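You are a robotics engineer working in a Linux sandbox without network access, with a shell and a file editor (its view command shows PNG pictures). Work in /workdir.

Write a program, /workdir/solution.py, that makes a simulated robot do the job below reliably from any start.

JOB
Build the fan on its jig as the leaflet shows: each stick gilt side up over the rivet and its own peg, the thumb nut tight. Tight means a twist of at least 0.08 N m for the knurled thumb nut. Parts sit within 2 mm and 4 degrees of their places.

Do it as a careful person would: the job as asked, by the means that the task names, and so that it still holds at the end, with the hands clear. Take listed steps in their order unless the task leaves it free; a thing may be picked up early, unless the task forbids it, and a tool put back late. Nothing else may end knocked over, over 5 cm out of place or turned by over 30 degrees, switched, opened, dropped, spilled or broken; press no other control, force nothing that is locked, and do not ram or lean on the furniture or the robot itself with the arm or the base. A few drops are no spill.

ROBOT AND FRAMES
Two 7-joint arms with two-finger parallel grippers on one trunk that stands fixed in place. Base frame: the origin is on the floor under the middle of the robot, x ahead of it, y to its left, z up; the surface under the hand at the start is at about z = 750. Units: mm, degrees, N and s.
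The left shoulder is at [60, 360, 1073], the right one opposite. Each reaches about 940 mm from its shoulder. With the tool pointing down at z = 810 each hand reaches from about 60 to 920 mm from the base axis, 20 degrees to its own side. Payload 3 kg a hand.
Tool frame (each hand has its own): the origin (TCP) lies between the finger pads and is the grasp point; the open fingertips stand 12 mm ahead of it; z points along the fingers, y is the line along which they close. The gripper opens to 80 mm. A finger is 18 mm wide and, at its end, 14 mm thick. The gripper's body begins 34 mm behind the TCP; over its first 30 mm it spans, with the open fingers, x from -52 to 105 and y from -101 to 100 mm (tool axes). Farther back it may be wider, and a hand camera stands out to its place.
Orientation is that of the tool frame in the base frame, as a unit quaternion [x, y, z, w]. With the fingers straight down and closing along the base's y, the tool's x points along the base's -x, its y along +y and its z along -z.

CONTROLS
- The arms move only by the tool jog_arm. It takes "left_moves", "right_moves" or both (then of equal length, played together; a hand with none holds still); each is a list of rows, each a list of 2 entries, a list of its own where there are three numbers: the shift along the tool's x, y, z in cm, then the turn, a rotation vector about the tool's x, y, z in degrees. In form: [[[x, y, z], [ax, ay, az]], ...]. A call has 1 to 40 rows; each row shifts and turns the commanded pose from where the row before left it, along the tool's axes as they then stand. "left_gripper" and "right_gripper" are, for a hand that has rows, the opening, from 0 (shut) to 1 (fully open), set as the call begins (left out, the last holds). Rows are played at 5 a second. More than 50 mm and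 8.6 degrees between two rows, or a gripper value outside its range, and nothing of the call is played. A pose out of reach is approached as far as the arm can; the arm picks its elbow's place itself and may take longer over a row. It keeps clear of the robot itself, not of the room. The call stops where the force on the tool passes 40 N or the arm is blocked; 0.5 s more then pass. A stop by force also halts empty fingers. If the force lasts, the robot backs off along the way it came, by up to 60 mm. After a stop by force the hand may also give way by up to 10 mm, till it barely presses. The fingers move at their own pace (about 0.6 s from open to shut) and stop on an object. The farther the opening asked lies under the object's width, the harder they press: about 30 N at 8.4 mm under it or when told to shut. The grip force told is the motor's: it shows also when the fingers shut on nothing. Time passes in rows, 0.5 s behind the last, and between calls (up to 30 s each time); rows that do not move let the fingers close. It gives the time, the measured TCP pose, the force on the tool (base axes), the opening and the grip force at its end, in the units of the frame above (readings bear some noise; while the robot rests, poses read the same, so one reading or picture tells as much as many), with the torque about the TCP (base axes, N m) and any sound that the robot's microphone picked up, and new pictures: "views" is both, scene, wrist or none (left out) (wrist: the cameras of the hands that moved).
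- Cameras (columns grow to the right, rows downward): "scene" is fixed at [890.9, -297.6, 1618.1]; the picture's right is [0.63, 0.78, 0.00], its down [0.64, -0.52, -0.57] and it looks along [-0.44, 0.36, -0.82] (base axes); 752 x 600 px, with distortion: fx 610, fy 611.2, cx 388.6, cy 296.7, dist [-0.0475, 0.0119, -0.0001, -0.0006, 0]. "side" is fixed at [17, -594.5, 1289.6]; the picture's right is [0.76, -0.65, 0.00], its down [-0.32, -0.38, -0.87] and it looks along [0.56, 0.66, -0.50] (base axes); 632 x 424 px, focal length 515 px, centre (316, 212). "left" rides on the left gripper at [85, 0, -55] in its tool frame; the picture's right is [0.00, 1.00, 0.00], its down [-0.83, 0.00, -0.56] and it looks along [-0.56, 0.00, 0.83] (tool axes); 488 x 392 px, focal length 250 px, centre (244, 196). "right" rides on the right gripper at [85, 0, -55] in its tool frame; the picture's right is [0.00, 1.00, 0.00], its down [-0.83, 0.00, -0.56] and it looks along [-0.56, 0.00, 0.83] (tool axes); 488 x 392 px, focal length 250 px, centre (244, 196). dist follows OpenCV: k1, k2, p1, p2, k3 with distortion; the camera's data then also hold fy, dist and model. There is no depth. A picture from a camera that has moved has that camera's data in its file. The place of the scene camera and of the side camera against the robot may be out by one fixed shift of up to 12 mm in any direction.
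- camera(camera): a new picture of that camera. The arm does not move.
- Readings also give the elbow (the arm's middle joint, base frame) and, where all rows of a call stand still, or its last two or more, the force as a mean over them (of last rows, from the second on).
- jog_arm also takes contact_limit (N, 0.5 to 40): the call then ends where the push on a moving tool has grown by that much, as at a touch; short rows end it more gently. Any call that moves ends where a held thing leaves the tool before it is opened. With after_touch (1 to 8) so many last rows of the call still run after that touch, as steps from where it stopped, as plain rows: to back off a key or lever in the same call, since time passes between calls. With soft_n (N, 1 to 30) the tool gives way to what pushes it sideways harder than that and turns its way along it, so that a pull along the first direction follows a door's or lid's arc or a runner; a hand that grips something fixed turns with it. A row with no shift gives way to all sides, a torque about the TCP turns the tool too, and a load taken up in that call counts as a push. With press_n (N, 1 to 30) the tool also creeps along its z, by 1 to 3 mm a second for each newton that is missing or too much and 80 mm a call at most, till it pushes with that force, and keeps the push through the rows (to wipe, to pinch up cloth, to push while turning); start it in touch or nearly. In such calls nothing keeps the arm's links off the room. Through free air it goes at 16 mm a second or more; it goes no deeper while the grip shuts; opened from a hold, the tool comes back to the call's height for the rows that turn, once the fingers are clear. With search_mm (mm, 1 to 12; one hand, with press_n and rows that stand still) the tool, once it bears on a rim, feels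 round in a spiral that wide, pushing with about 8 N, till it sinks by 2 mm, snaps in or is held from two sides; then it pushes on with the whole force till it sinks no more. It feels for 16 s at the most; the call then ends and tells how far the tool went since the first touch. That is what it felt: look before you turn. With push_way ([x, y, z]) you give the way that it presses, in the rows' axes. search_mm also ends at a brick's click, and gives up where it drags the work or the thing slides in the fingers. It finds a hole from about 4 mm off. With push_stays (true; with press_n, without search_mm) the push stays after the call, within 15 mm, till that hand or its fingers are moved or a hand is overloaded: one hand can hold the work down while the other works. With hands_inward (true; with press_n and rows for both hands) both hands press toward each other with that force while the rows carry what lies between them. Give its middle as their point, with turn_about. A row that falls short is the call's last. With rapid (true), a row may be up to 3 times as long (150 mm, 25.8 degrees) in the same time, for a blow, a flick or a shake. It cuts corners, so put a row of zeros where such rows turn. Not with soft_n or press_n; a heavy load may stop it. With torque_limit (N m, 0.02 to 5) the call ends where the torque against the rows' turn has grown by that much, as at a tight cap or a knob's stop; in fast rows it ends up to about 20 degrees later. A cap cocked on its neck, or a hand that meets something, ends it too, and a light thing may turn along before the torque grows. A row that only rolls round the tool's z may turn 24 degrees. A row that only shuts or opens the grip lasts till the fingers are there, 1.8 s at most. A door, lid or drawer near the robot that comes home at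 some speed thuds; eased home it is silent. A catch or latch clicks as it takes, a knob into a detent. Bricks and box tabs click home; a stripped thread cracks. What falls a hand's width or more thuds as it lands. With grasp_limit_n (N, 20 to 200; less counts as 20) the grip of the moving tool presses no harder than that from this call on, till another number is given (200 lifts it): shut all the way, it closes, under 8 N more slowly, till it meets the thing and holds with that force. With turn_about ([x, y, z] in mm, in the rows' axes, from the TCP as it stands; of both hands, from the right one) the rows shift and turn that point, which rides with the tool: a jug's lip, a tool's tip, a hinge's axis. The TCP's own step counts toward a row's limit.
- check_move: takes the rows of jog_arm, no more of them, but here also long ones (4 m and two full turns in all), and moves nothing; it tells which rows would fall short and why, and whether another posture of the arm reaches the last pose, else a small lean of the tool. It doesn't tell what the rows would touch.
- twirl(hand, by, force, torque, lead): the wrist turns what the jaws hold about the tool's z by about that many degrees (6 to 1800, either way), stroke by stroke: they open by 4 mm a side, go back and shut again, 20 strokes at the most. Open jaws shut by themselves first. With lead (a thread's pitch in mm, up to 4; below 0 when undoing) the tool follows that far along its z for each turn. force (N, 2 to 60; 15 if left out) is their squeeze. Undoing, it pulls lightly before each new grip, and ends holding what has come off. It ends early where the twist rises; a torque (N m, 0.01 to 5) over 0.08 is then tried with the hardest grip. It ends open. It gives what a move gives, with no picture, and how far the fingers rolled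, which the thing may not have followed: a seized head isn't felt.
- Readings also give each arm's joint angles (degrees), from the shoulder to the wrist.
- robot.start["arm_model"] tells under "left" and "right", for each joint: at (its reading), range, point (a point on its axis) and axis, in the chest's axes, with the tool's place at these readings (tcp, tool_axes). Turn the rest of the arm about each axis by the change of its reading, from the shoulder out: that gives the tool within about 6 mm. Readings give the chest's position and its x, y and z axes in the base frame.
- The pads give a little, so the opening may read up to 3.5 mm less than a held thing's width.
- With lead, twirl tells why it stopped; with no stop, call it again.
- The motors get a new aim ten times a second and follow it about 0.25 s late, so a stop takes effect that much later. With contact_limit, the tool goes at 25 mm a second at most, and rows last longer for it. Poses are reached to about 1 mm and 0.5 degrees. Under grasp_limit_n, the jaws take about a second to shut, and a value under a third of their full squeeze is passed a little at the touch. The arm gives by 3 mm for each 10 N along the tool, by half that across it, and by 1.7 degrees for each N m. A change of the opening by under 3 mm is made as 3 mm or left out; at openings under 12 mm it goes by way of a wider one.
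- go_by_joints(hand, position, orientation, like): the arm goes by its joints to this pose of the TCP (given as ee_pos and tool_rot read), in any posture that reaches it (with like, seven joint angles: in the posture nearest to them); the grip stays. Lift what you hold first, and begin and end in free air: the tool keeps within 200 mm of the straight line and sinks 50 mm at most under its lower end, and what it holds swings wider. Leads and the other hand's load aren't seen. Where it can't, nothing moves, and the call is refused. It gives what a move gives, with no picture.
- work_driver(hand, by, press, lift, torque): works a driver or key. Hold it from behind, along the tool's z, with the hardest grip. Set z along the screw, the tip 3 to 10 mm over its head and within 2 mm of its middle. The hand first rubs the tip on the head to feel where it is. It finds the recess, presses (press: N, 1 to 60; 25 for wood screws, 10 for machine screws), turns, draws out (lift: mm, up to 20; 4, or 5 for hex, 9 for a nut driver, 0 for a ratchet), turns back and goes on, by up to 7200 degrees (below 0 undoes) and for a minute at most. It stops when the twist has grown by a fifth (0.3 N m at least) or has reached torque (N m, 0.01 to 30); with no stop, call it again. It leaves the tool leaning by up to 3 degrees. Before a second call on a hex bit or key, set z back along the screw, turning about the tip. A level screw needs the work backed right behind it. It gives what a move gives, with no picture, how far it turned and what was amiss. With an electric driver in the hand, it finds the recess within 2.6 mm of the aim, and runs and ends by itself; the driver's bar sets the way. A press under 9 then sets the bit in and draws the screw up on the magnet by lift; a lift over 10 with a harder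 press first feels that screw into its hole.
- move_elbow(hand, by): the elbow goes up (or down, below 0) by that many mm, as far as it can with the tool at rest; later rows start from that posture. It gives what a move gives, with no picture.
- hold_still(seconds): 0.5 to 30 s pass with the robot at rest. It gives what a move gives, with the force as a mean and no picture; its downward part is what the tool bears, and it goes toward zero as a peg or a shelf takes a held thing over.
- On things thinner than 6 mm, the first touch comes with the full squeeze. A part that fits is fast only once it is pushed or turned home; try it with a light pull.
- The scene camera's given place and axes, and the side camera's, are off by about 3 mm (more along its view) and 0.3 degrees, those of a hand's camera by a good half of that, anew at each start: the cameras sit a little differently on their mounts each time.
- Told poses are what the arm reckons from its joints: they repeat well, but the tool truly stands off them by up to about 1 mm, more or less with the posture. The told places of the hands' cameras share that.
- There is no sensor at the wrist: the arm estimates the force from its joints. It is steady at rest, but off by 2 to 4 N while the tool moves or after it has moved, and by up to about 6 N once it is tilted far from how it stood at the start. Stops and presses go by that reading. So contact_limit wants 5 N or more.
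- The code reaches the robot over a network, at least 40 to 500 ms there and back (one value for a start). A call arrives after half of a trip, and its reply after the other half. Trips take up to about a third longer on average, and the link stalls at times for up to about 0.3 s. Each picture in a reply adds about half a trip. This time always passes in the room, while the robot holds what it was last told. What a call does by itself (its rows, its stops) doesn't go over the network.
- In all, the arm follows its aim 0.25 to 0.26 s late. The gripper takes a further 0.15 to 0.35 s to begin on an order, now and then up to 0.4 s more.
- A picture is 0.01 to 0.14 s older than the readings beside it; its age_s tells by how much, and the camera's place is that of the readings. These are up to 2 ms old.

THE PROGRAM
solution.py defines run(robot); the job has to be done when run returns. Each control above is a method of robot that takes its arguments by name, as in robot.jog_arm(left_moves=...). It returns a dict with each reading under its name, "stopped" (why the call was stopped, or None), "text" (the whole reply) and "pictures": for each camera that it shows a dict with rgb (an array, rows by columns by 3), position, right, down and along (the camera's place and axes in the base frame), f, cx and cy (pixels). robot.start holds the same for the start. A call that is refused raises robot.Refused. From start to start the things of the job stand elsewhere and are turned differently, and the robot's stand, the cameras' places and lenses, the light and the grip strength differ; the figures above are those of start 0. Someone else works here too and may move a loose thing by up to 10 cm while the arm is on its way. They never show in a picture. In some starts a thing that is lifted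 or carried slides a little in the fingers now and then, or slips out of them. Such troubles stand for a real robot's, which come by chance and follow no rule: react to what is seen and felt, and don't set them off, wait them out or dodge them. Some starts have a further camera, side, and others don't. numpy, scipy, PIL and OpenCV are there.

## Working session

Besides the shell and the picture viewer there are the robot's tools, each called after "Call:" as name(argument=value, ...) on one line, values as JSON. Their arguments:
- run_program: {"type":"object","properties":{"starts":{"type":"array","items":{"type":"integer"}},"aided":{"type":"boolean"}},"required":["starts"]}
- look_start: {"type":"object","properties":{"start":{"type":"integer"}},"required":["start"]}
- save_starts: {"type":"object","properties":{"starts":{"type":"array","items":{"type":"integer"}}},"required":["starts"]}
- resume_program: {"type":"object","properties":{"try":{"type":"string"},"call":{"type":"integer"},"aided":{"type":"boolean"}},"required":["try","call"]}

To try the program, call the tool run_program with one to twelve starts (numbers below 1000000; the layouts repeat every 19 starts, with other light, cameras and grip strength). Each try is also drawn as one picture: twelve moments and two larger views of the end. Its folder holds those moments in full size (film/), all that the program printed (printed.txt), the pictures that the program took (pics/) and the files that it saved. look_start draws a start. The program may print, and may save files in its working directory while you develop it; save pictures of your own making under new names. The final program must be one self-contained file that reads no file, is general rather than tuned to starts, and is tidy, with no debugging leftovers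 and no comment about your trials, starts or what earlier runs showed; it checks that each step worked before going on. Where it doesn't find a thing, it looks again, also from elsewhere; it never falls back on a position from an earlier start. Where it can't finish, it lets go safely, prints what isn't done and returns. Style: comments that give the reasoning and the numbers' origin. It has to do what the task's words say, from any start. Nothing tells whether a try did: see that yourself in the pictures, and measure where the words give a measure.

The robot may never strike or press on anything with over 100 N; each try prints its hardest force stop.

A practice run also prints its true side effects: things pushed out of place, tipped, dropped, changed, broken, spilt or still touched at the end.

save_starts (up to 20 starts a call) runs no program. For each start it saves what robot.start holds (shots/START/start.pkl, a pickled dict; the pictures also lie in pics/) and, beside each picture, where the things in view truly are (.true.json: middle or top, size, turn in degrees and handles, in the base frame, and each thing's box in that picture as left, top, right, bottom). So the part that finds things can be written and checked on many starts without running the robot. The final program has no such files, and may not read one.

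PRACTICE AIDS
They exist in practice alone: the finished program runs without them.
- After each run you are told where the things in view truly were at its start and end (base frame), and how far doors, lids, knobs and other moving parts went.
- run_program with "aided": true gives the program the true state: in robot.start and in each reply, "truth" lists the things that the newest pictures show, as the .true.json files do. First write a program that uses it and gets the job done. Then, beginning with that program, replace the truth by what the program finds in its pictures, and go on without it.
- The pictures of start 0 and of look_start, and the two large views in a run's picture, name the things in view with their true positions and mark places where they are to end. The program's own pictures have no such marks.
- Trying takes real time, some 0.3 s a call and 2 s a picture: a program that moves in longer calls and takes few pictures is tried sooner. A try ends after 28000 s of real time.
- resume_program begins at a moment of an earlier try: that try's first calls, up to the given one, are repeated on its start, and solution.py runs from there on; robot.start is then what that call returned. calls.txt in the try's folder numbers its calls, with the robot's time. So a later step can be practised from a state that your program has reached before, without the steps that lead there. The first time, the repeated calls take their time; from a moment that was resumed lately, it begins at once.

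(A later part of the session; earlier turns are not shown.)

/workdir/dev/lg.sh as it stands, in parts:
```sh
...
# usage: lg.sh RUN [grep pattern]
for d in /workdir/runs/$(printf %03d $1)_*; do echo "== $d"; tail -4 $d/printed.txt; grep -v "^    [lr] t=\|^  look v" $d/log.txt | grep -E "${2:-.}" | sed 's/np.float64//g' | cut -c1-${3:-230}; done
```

Call:
run_program(starts=[62,49], aided=true)

```text
start 62: the program ran to its end; ended at 1087 s after 628 calls; force stops 0; side effects: none; picture: runs/040_start62/film.png
truly, at the start (base frame, mm): fan jig middle [493.0, 50.0, 780.0], turned -90.0 degrees; fan rivet middle [256.0, 79.0, 766.0], turned 86.0 degrees; fan guard stick middle [373.0, 347.0, 770.0], turned 90.0 degrees; red fan stick middle [538.0, -246.0, 770.0], turned -90.0 degrees; orange fan stick middle [503.0, 347.0, 770.0], turned 90.0 degrees; yellow fan stick middle [343.0, -246.0, 770.0], turned -90.0 degrees; green fan stick middle [603.0, -246.0, 770.0], turned -90.0 degrees; teal fan stick middle [438.0, 347.0, 770.0], turned 90.0 degrees; blue fan stick middle [408.0, -246.0, 770.0], turned -90.0 degrees; purple fan stick middle [568.0, 347.0, 770.0], turned 90.0 degrees; fan guard stick middle [473.0, -246.0, 770.0], turned -90.0 degrees; knurled thumb nut middle [357.0, 128.0, 766.0], turned 72.0 degrees; fan leaflet middle [768.0, 5.0, 883.0], turned -88.0 degrees; fan kit board middle [468.0, 50.0, 759.0], turned -90.0 degrees
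truly, at the end (base frame, mm): fan jig middle [493.0, 50.0, 780.0], turned -90.0 degrees; fan rivet middle [414.0, 51.0, 789.0], turned 90.0 degrees; fan guard stick middle [459.0, 118.0, 779.0], turned 56.0 degrees; red fan stick middle [474.0, 105.0, 781.0], turned 42.0 degrees; orange fan stick middle [486.0, 89.0, 783.0], turned 28.0 degrees; yellow fan stick middle [509.0, 61.0, 783.0], turned 16.0 degrees; green fan stick middle [603.0, -246.0, 770.0], turned -90.0 degrees; teal fan stick middle [438.0, 347.0, 770.0], turned 90.0 degrees; blue fan stick middle [408.0, -246.0, 770.0], turned -90.0 degrees; purple fan stick middle [568.0, 347.0, 770.0], turned 90.0 degrees; fan guard stick middle [473.0, -246.0, 770.0], turned -90.0 degrees; knurled thumb nut middle [357.0, 128.0, 766.0], turned 72.0 degrees
Looking again: dev drop
Looking again: the left hand's fingers did not meet the edges
Looking again: the left hand's fingers did not meet the edges
Looking again: the left hand's fingers did not meet the edges
Looking again: dev drop
Looking again: neither hand gets the stick to its place
Looking again: no yellow stick is to be seen within reach
Looking again: no yellow stick is to be seen within reach
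Looking again: neither hand gets the stick to its place
Looking again: no yellow stick is to be seen within reach
Looking again: no yellow stick is to be seen within reach
Looking again: neither hand gets the stick to its place
Not done: the yellow stick, the green stick, the teal stick, the blue stick, the purple stick, the guard stick, the thumb nut

start 49: the program ran to its end; ended at 1348 s after 669 calls; force stops 0; side effects: none; picture: runs/040_start49/film.png
truly, at the start (base frame, mm): fan jig middle [543.0, 100.0, 780.0], turned -90.0 degrees; fan rivet middle [379.0, 437.0, 775.0], turned -174.0 degrees; fan guard stick middle [423.0, 397.0, 770.0], turned 90.0 degrees; red fan stick middle [588.0, -196.0, 770.0], turned -90.0 degrees; orange fan stick middle [553.0, 397.0, 770.0], turned 90.0 degrees; yellow fan stick middle [393.0, -196.0, 770.0], turned -90.0 degrees; green fan stick middle [653.0, -196.0, 770.0], turned -90.0 degrees; teal fan stick middle [488.0, 397.0, 770.0], turned 90.0 degrees; blue fan stick middle [458.0, -196.0, 770.0], turned -90.0 degrees; purple fan stick middle [618.0, 397.0, 770.0], turned 90.0 degrees; fan guard stick middle [523.0, -196.0, 770.0], turned -90.0 degrees; knurled thumb nut middle [318.0, 18.0, 757.0], turned 120.0 degrees; fan kit board middle [518.0, 100.0, 759.0], turned -90.0 degrees; fan leaflet middle [819.0, 84.0, 883.0], turned -92.0 degrees
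truly, at the end (base frame, mm): fan jig middle [543.0, 100.0, 780.0], turned -90.0 degrees; fan rivet middle [463.0, 100.0, 789.0], turned 86.0 degrees; fan guard stick middle [508.0, 168.0, 779.0], turned 56.0 degrees; red fan stick middle [524.0, 154.0, 781.0], turned 42.0 degrees; orange fan stick middle [534.0, 138.0, 783.0], turned 28.0 degrees; yellow fan stick middle [542.0, 119.0, 785.0], turned 14.0 degrees; green fan stick middle [544.0, 100.0, 787.0], turned 0.0 degrees; teal fan stick middle [542.0, 80.0, 789.0], turned -14.0 degrees; blue fan stick middle [534.0, 62.0, 791.0], turned -28.0 degrees; purple fan stick middle [524.0, 46.0, 793.0], turned -42.0 degrees; fan guard stick middle [508.0, 32.0, 795.0], turned -56.0 degrees; knurled thumb nut middle [463.0, 100.0, 805.0], turned -157.0 degrees; label roll middle [320.0, 870.0, 925.0], turned 90.0 degrees
Looking again: dev drop
Looking again: dev drop
Looking again: dev drop
Looking again: the stick does not lie in its place
Looking again: dev drop
Looking again: dev drop
The fan is built.
```

```bash
cd /workdir; grep -v "^    [lr] t=\|^  look v" runs/040_start62/log.txt | grep -E "TROUBLE|HANDOVER|PUTBACK|TRIAL|LAID|grasp|DROP|STICK|MEET|TRUE (fan guard|red|orange|yellow)|down|stick yellow|check" | sed 's/np.float64//g' | cut -c1-200 | head -120
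```

```text
  stick yellow (337.33,-163.10,754.71) yaw -86.75 tilt 10.62 -> (341.90,-165.76,771.50) yaw -89.80 tilt 0.20 1.0 0.98 1
STICK guard left (372.97,264.62,772.55) yaw 89.75 tilt 0.34
  TRUE fan guard stick [373.0, 347.0, 770.0] 90.0 0 [769.0, 771.0]
  TRUE fan guard stick [473.0, -246.0, 770.0] -90.0 0 [769.0, 771.0]
  grasp [43.95 -0.    8.3 ] (373.17,308.62,780.59) yaw -90.25 tilt 180.00 ((34.80440677966102), (14.804406779661019), 3.7, True, 43.0) 0.9230769230769231
  down 0.21336997523769696
TRIAL 0 0 18 (15, 15) [ 1.01  0.6  -2.53] slip [ 0.12  0.24 -0.05]
LAID 0 (-0.63,-0.41,0.14) yaw 0.03 tilt 0.05 [-0.63 -0.33  0.27] 0.96
  TRUE fan guard stick [459.0, 117.0, 779.0] 56.0 0 [778.0, 780.0]
  TRUE fan guard stick [473.0, -246.0, 770.0] -90.0 0 [769.0, 771.0]
STICK red right (537.89,-164.85,771.80) yaw -89.92 tilt 0.32
  TRUE red fan stick [538.0, -246.0, 770.0] -90.0 0 [769.0, 771.0]
  grasp [43.95 -0.    8.3 ] (537.95,-208.85,779.86) yaw 90.08 tilt 180.00 ((34.80440677966102), (14.804406779661019), 3.7, True, 43.0) 0.9230769230769231
  down 0.04270419453212071
TRIAL 1 0 22 (15, 15) [ 0.45 -0.41 -2.27] slip [ 0.14  0.06 -0.07]
LAID 1 (-0.62,-0.13,-0.05) yaw 0.28 tilt 0.05 [-0.62  0.53 -0.18] 0.95
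  TRUE red fan stick [473.0, 104.0, 781.0] 42.0 0 [780.0, 782.0]
STICK orange left (503.21,265.53,772.03) yaw 89.77 tilt 0.21
  TRUE orange fan stick [503.0, 347.0, 770.0] 90.0 0 [769.0, 771.0]
  grasp [43.97  0.02  8.3 ] (503.39,309.53,780.20) yaw -90.23 tilt 180.00 ((34.80440677966102), (14.804406779661019), 3.7, True, 43.0) 0.9230769230769231
  down 0.30277847922604906
DROP ('orange', 2) 9 12
DROPPED [464.9  77.1 825.3]
  TRUE orange fan stick [503.0, 83.0, 782.0] 31.0 31 [765.0, 799.0]
TROUBLE dev drop
  stick yellow (340.14,-162.56,764.02) yaw -87.47 tilt 7.51 -> (342.08,-165.57,771.53) yaw -89.73 tilt 0.15 1.0 0.98 1
STICK orange left (434.24,40.43,780.09) yaw 31.32 tilt 31.08
  TRUE orange fan stick [503.0, 83.0, 782.0] 31.0 31 [765.0, 799.0]
  grasp [48.43 13.42  3.98] (470.23,73.41,792.67) yaw -148.68 tilt 170.67 ((37.75023870246753), (13.750238702467525), (0.5178330763402075), np.False_, (13.483459900180467)) 0.7692307692307693
  down -1.0730511768157385
TROUBLE the left hand's fingers did not meet the edges
  stick yellow (342.58,-162.91,772.47) yaw -89.56 tilt 13.61 -> (342.13,-165.66,772.88) yaw -89.84 tilt 2.08 1.0 0.99 2
STICK orange left (434.65,40.95,780.45) yaw 31.74 tilt 32.66
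  TRUE orange fan stick [503.0, 85.0, 783.0] 32.0 33 [764.0, 801.0]
  grasp [48.51 22.78 -0.18] (465.20,82.53,794.93) yaw -148.26 tilt 170.20 ((57.64193335351905), (13.641933353519052), (0.3750374787045532), np.False_, (10.975344825087515)) 0.8461538461538461
  down -2.131258080802354
TROUBLE the left hand's fingers did not meet the edges
  stick yellow (337.46,-164.92,760.72) yaw -84.40 tilt 13.43 -> (342.10,-165.75,771.60) yaw -89.90 tilt 0.15 1.0 0.99 2
STICK orange left (420.64,70.04,790.72) yaw 9.04 tilt 37.41
  TRUE orange fan stick [501.0, 83.0, 788.0] 9.0 142 [773.0, 803.0]
  grasp [17.96 -4.84  6.92] (438.36,73.22,799.09) yaw -170.96 tilt 168.78 ((22.06010587557963), (14.060105875579632), (0.06631803201964903), np.False_, (12.595519288506882)) 0.0
  down -1.4873827248860607
TROUBLE the left hand's fingers did not meet the edges
  stick yellow (339.92,-162.96,766.92) yaw -87.91 tilt 24.76 -> (342.26,-165.55,771.44) yaw -89.98 tilt 0.39 1.0 0.99 2
STICK orange left (421.02,66.72,788.76) yaw 17.66 tilt 28.46
  TRUE orange fan stick [498.0, 92.0, 786.0] 18.0 28 [773.0, 799.0]
  grasp [43.9   1.97  6.  ] (463.28,78.99,794.24) yaw -162.34 tilt 162.93 ((22.51340097493012), (14.513400974930123), (4.15796454662252), False, (33.040114255998944)) 0.8461538461538461
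  down -1.0360082930832277
PUTBACK orange (508.15,264.97,770.86) yaw 89.89 tilt 0.01 14.769047196413283 [11.85  0.7  -0.51]
STICK orange left (508.00,266.00,772.35) yaw 89.90 tilt 0.32
  TRUE orange fan stick [508.0, 347.0, 770.0] 90.0 0 [769.0, 771.0]
  grasp [43.96  0.03  8.3 ] (508.08,310.00,780.46) yaw -90.10 tilt 180.00 ((34.80440677966102), (14.804406779661019), 3.7, True, 43.0) 0.8461538461538461
  down 0.3431963467060086
TRIAL 2 0 68 (15, 15) [ 0.66  0.51 -2.79] slip [-0.01 -0.   -0.16]
LAID 2 (0.73,0.22,0.06) yaw 0.06 tilt 0.03 [0.72 0.36 0.13] 0.94
  TRUE orange fan stick [486.0, 89.0, 783.0] 28.0 0 [782.0, 784.0]
  stick yellow (342.26,-165.55,771.44) yaw -89.98 tilt 0.39 -> (344.07,-164.86,771.87) yaw -90.25 tilt 0.18 1.0 0.97 1
STICK yellow left (344.07,-164.86,771.87) yaw -90.25 tilt 0.18
  TRUE yellow fan stick [343.0, -246.0, 770.0] -90.0 0 [769.0, 771.0]
  grasp [43.99  0.02  8.3 ] (343.88,-208.86,780.10) yaw 89.75 tilt 180.00 ((34.80440677966102), (14.804406779661019), 3.7, True, 43.0) 0.9230769230769231
  down 1.1048445716452306
DROP ('yellow', 3) 16 18
DROPPED [469.5  63.9 827.7]
  TRUE yellow fan stick [509.0, 61.0, 783.0] 16.0 35 [764.0, 802.0]
TROUBLE dev drop
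  stick yellow (429.86,38.54,782.39) yaw 16.18 tilt 27.02 -> (431.48,38.42,782.34) yaw 15.81 tilt 34.04 0.98 0.98 2
  stick yellow (431.48,38.42,782.34) yaw 15.81 tilt 34.04 -> (431.82,38.42,779.54) yaw 15.83 tilt 34.25 0.97 0.97 1
STICK yellow left (431.82,38.42,779.54) yaw 15.83 tilt 34.25
  TRUE yellow fan stick [509.0, 61.0, 783.0] 16.0 35 [764.0, 802.0]
HANDOVER there is no way to take the yellow stick
  stick yellow (431.48,38.42,782.34) yaw 15.81 tilt 34.04 -> (431.10,37.82,779.72) yaw 16.09 tilt 33.83 0.93 0.98 1
STICK yellow right (431.10,37.82,779.72) yaw 16.09 tilt 33.83
  TRUE yellow fan stick [509.0, 61.0, 783.0] 16.0 35 [764.0, 802.0]
HANDOVER there is no way to take the yellow stick
  stick yellow (431.48,38.42,782.34) yaw 15.81 tilt 34.04 -> (431.34,38.42,780.61) yaw 15.70 tilt 34.17 0.91 0.98 1
STICK yellow left (431.34,38.42,780.61) yaw 15.70 tilt 34.17
  TRUE yellow fan stick [509.0, 61.0, 783.0] 16.0 35 [764.0, 802.0]
HANDOVER there is no way to take the yellow stick
  stick yellow (431.48,38.42,782.34) yaw 15.81 tilt 34.04 -> (431.22,38.39,780.60) yaw 15.69 tilt 34.04 0.96 0.98 1
STICK yellow left (431.22,38.39,780.60) yaw 15.69 tilt 34.04
  TRUE yellow fan stick [509.0, 61.0, 783.0] 16.0 35 [764.0, 802.0]
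HANDOVER there is no way to take the yellow stick
  stick yellow (431.48,38.42,782.34) yaw 15.81 tilt 34.04 -> (431.74,38.35,779.36) yaw 15.83 tilt 34.16 0.96 0.98 1
STICK yellow left (431.74,38.35,779.36) yaw 15.83 tilt 34.16
  TRUE yellow fan stick [509.0, 61.0, 783.0] 16.0 35 [764.0, 802.0]
HANDOVER there is no way to take the yellow stick
TROUBLE neither hand gets the stick to its place
  stick yellow (429.73,38.55,774.57) yaw 16.01 tilt 23.03 -> (430.15,37.83,779.98) yaw 15.80 tilt 36.37 0.93 0.99 4
TROUBLE no yellow stick is to be seen within reach
  stick yellow (429.31,40.27,780.73) yaw 15.33 tilt 27.62 -> (431.32,38.37,778.99) yaw 15.88 tilt 34.64 0.92 0.99 4
TROUBLE no yellow stick is to be seen within reach
  stick yellow (430.46,37.85,781.64) yaw 16.67 tilt 25.83 -> (431.55,38.16,782.67) yaw 15.87 tilt 34.19 0.97 0.99 2
  stick yellow (431.55,38.16,782.67) yaw 15.87 tilt 34.19 -> (431.83,38.32,780.00) yaw 15.75 tilt 34.05 0.95 0.98 1
STICK yellow left (431.83,38.32,780.00) yaw 15.75 tilt 34.05
  TRUE yellow fan stick [509.0, 61.0, 783.0] 16.0 35 [764.0, 802.0]
HANDOVER there is no way to take the yellow stick
  stick yellow (431.55,38.16,782.67) yaw 15.87 tilt 34.19 -> (431.15,38.16,780.30) yaw 16.05 tilt 33.96 0.94 0.98 1
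STICK yellow right (431.15,38.16,780.30) yaw 16.05 tilt 33.96
  TRUE yellow fan stick [509.0, 61.0, 783.0] 16.0 35 [764.0, 802.0]
HANDOVER there is no way to take the yellow stick
  stick yellow (431.55,38.16,782.67) yaw 15.87 tilt 34.19 -> (431.74,38.52,779.41) yaw 15.83 tilt 33.97 0.97 0.98 1
STICK yellow left (431.74,38.52,779.41) yaw 15.83 tilt 33.97
  TRUE yellow fan stick [509.0, 61.0, 783.0] 16.0 35 [764.0, 802.0]
HANDOVER there is no way to take the yellow stick
  stick yellow (431.55,38.16,782.67) yaw 15.87 tilt 34.19 -> (431.59,38.50,780.14) yaw 15.70 tilt 34.12 0.93 0.98 1
STICK yellow left (431.59,38.50,780.14) yaw 15.70 tilt 34.12
  TRUE yellow fan stick [509.0, 61.0, 783.0] 16.0 35 [764.0, 802.0]
HANDOVER there is no way to take the yellow stick
  stick yellow (431.55,38.16,782.67) yaw 15.87 tilt 34.19 -> (431.36,38.70,780.65) yaw 15.69 tilt 34.20 0.95 0.98 1
STICK yellow left (431.36,38.70,780.65) yaw 15.69 tilt 34.20
  TRUE yellow fan stick [509.0, 61.0, 783.0] 16.0 35 [764.0, 802.0]
HANDOVER there is no way to take the yellow stick
TROUBLE neither hand gets the stick to its place
  stick yellow (428.87,38.12,775.79) yaw 16.13 tilt 27.16 -> (429.93,38.03,779.50) yaw 15.91 tilt 35.93 0.92 0.99 4
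TROUBLE no yellow stick is to be seen within reach
  stick yellow (430.55,39.05,778.09) yaw 16.06 tilt 26.14 -> (431.60,38.53,779.73) yaw 15.84 tilt 33.63 0.93 0.98 4
TROUBLE no yellow stick is to be seen within reach
  stick yellow (438.70,37.36,752.98) yaw 18.27 tilt 30.76 -> (431.52,38.00,780.69) yaw 15.96 tilt 34.49 0.99 0.99 2
  stick yellow (431.52,38.00,780.69) yaw 15.96 tilt 34.49 -> (431.52,38.60,780.79) yaw 15.65 tilt 34.14 0.95 0.98 1
STICK yellow left (431.52,38.60,780.79) yaw 15.65 tilt 34.14
```

View /workdir/runs/040_start62/film.png

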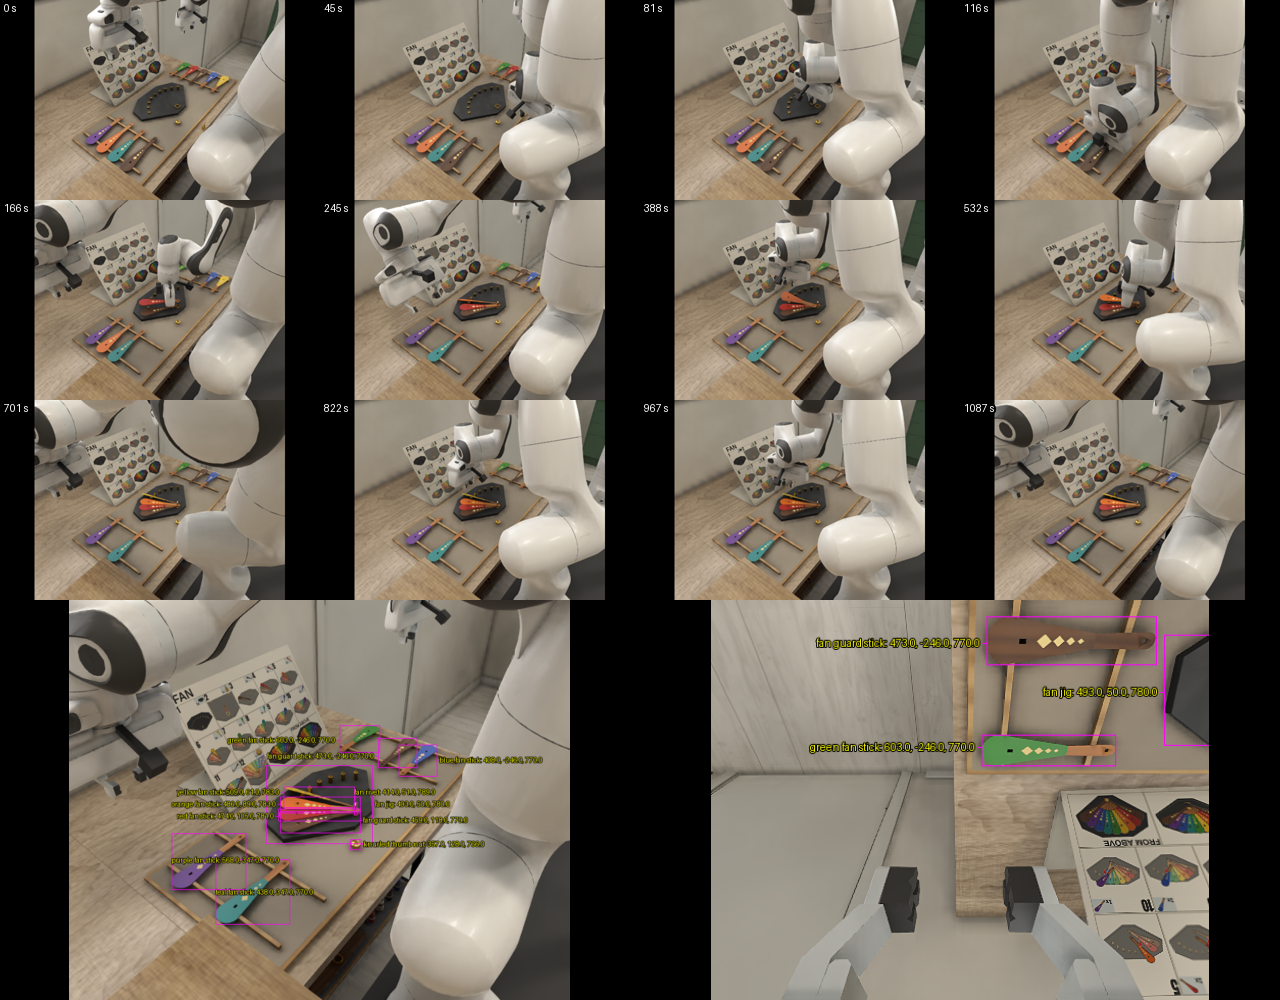

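```bash
cd /workdir; ls; wc -l src/*.py dev/*.py; cat dev/build.sh; cat dev/wrap.py
```

```text
__pycache__
dev
pics
runs
shots
solution.py
src
src_v31
src_v35
src_v37
start0
    12 src/00_head.py
    88 src/10_geometry.py
   265 src/20_view.py
   146 src/30_parts.py
   285 src/35_search.py
   186 src/40_hand.py
   141 src/45_room.py
   827 src/50_job.py
    81 dev/cal.py
    16 dev/draw.py
    16 dev/e1.py
    35 dev/e2.py
    22 dev/e3.py
    11 dev/e4.py
    20 dev/e5.py
    11 dev/e6.py
    11 dev/ed.py
    17 dev/jigfit.py
    55 dev/lib0.py
    17 dev/mont.py
     5 dev/num.py
    12 dev/s1.py
    14 dev/s2.py
    22 dev/t1.py
    46 dev/t2.py
    10 dev/t3.py
    19 dev/t4.py
    21 dev/t5.py
    24 dev/util.py
    36 dev/wrap.py
    64 dev/x1.py
    34 dev/x2.py
    31 dev/x3.py
     2 dev/x4.py
    38 dev/x5.py
    28 dev/x6.py
    14 dev/x7.py
    25 dev/x8.py
    22 dev/x9.py
    84 dev/xc.py
    27 dev/xdrop.py
    41 dev/xflat.py
    21 dev/xflip.py
    18 dev/xnut.py
  2920 total
#!/bin/bash
# usage: build.sh [extra files]  -> solution.py with the development wrapper
cd /workdir && cat src/*.py dev/wrap.py "$@" > solution.py && python3 -m py_compile solution.py


# ---- development wrapper ----
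import pickle as _pickle
np.set_printoptions(suppress=True,linewidth=200,precision=2)
def log(*a):
    with open('log.txt','a') as f: print(*a,file=f)
def P(p): return "None" if p is None else f"({p.pos[0]:.2f},{p.pos[1]:.2f},{p.pos[2]:.2f}) yaw {p.yaw:.2f} tilt {p.tilt:.2f}"
_n=[0]; TRUTH={}
_note=Hand.note
def _note2(self,reply):
    _note(self,reply)
    h,s=heading_and_swing(self.pose.rot)
    log(f"    {self.side[0]} t={reply.get('time_s')} {self.pose.pos} h {h:.1f} sw {s[:2]} w {self.opening} gf {reply.get(self.side+'_gripper_force')} f {self.force} q {np.round(self.joints).astype(int)}", self.stopped or '', *[l for l in reply.get('text','').split('\n') if 'sound' in l.lower() or 'heard' in l.lower()])
    if reply.get('truth'): TRUTH['now']=reply['truth']
Hand.note=_note2
_look=Hand.look
def _look2(self,*a,**k):
    v=_look(self,*a,**k); _n[0]+=1; v.n=_n[0]
    pic=dict(self.reply['pictures'][self.side]); rgb=pic.pop('rgb')
    cv2.imwrite(f'v{_n[0]:03d}.png',np.asarray(rgb)[...,::-1])
    _pickle.dump(dict(pic=pic,p=self.pose.pos,m=self.mount,w=self.opening,side=self.side,truth=self.reply.get('truth')),open(f'v{_n[0]:03d}.pkl','wb'))
    log(f'  look v{_n[0]:03d}')
    return v
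Hand.look=_look2
def things(t):
    if isinstance(t,dict):
        if 'things' in t: return t['things']
        return [x for v in t.values() for x in things(v)]
    return t
def true(name,t=None):
    return [x for x in things(t or TRUTH['now']) if name in x['name']]
def tlog(*names):
    if not TRUTH: return
    for n in names:
        for x in true(n): log('  TRUE',x['name'],x['centre'],x['yaw'],x['tilt'],x['foot_top_z'])
```

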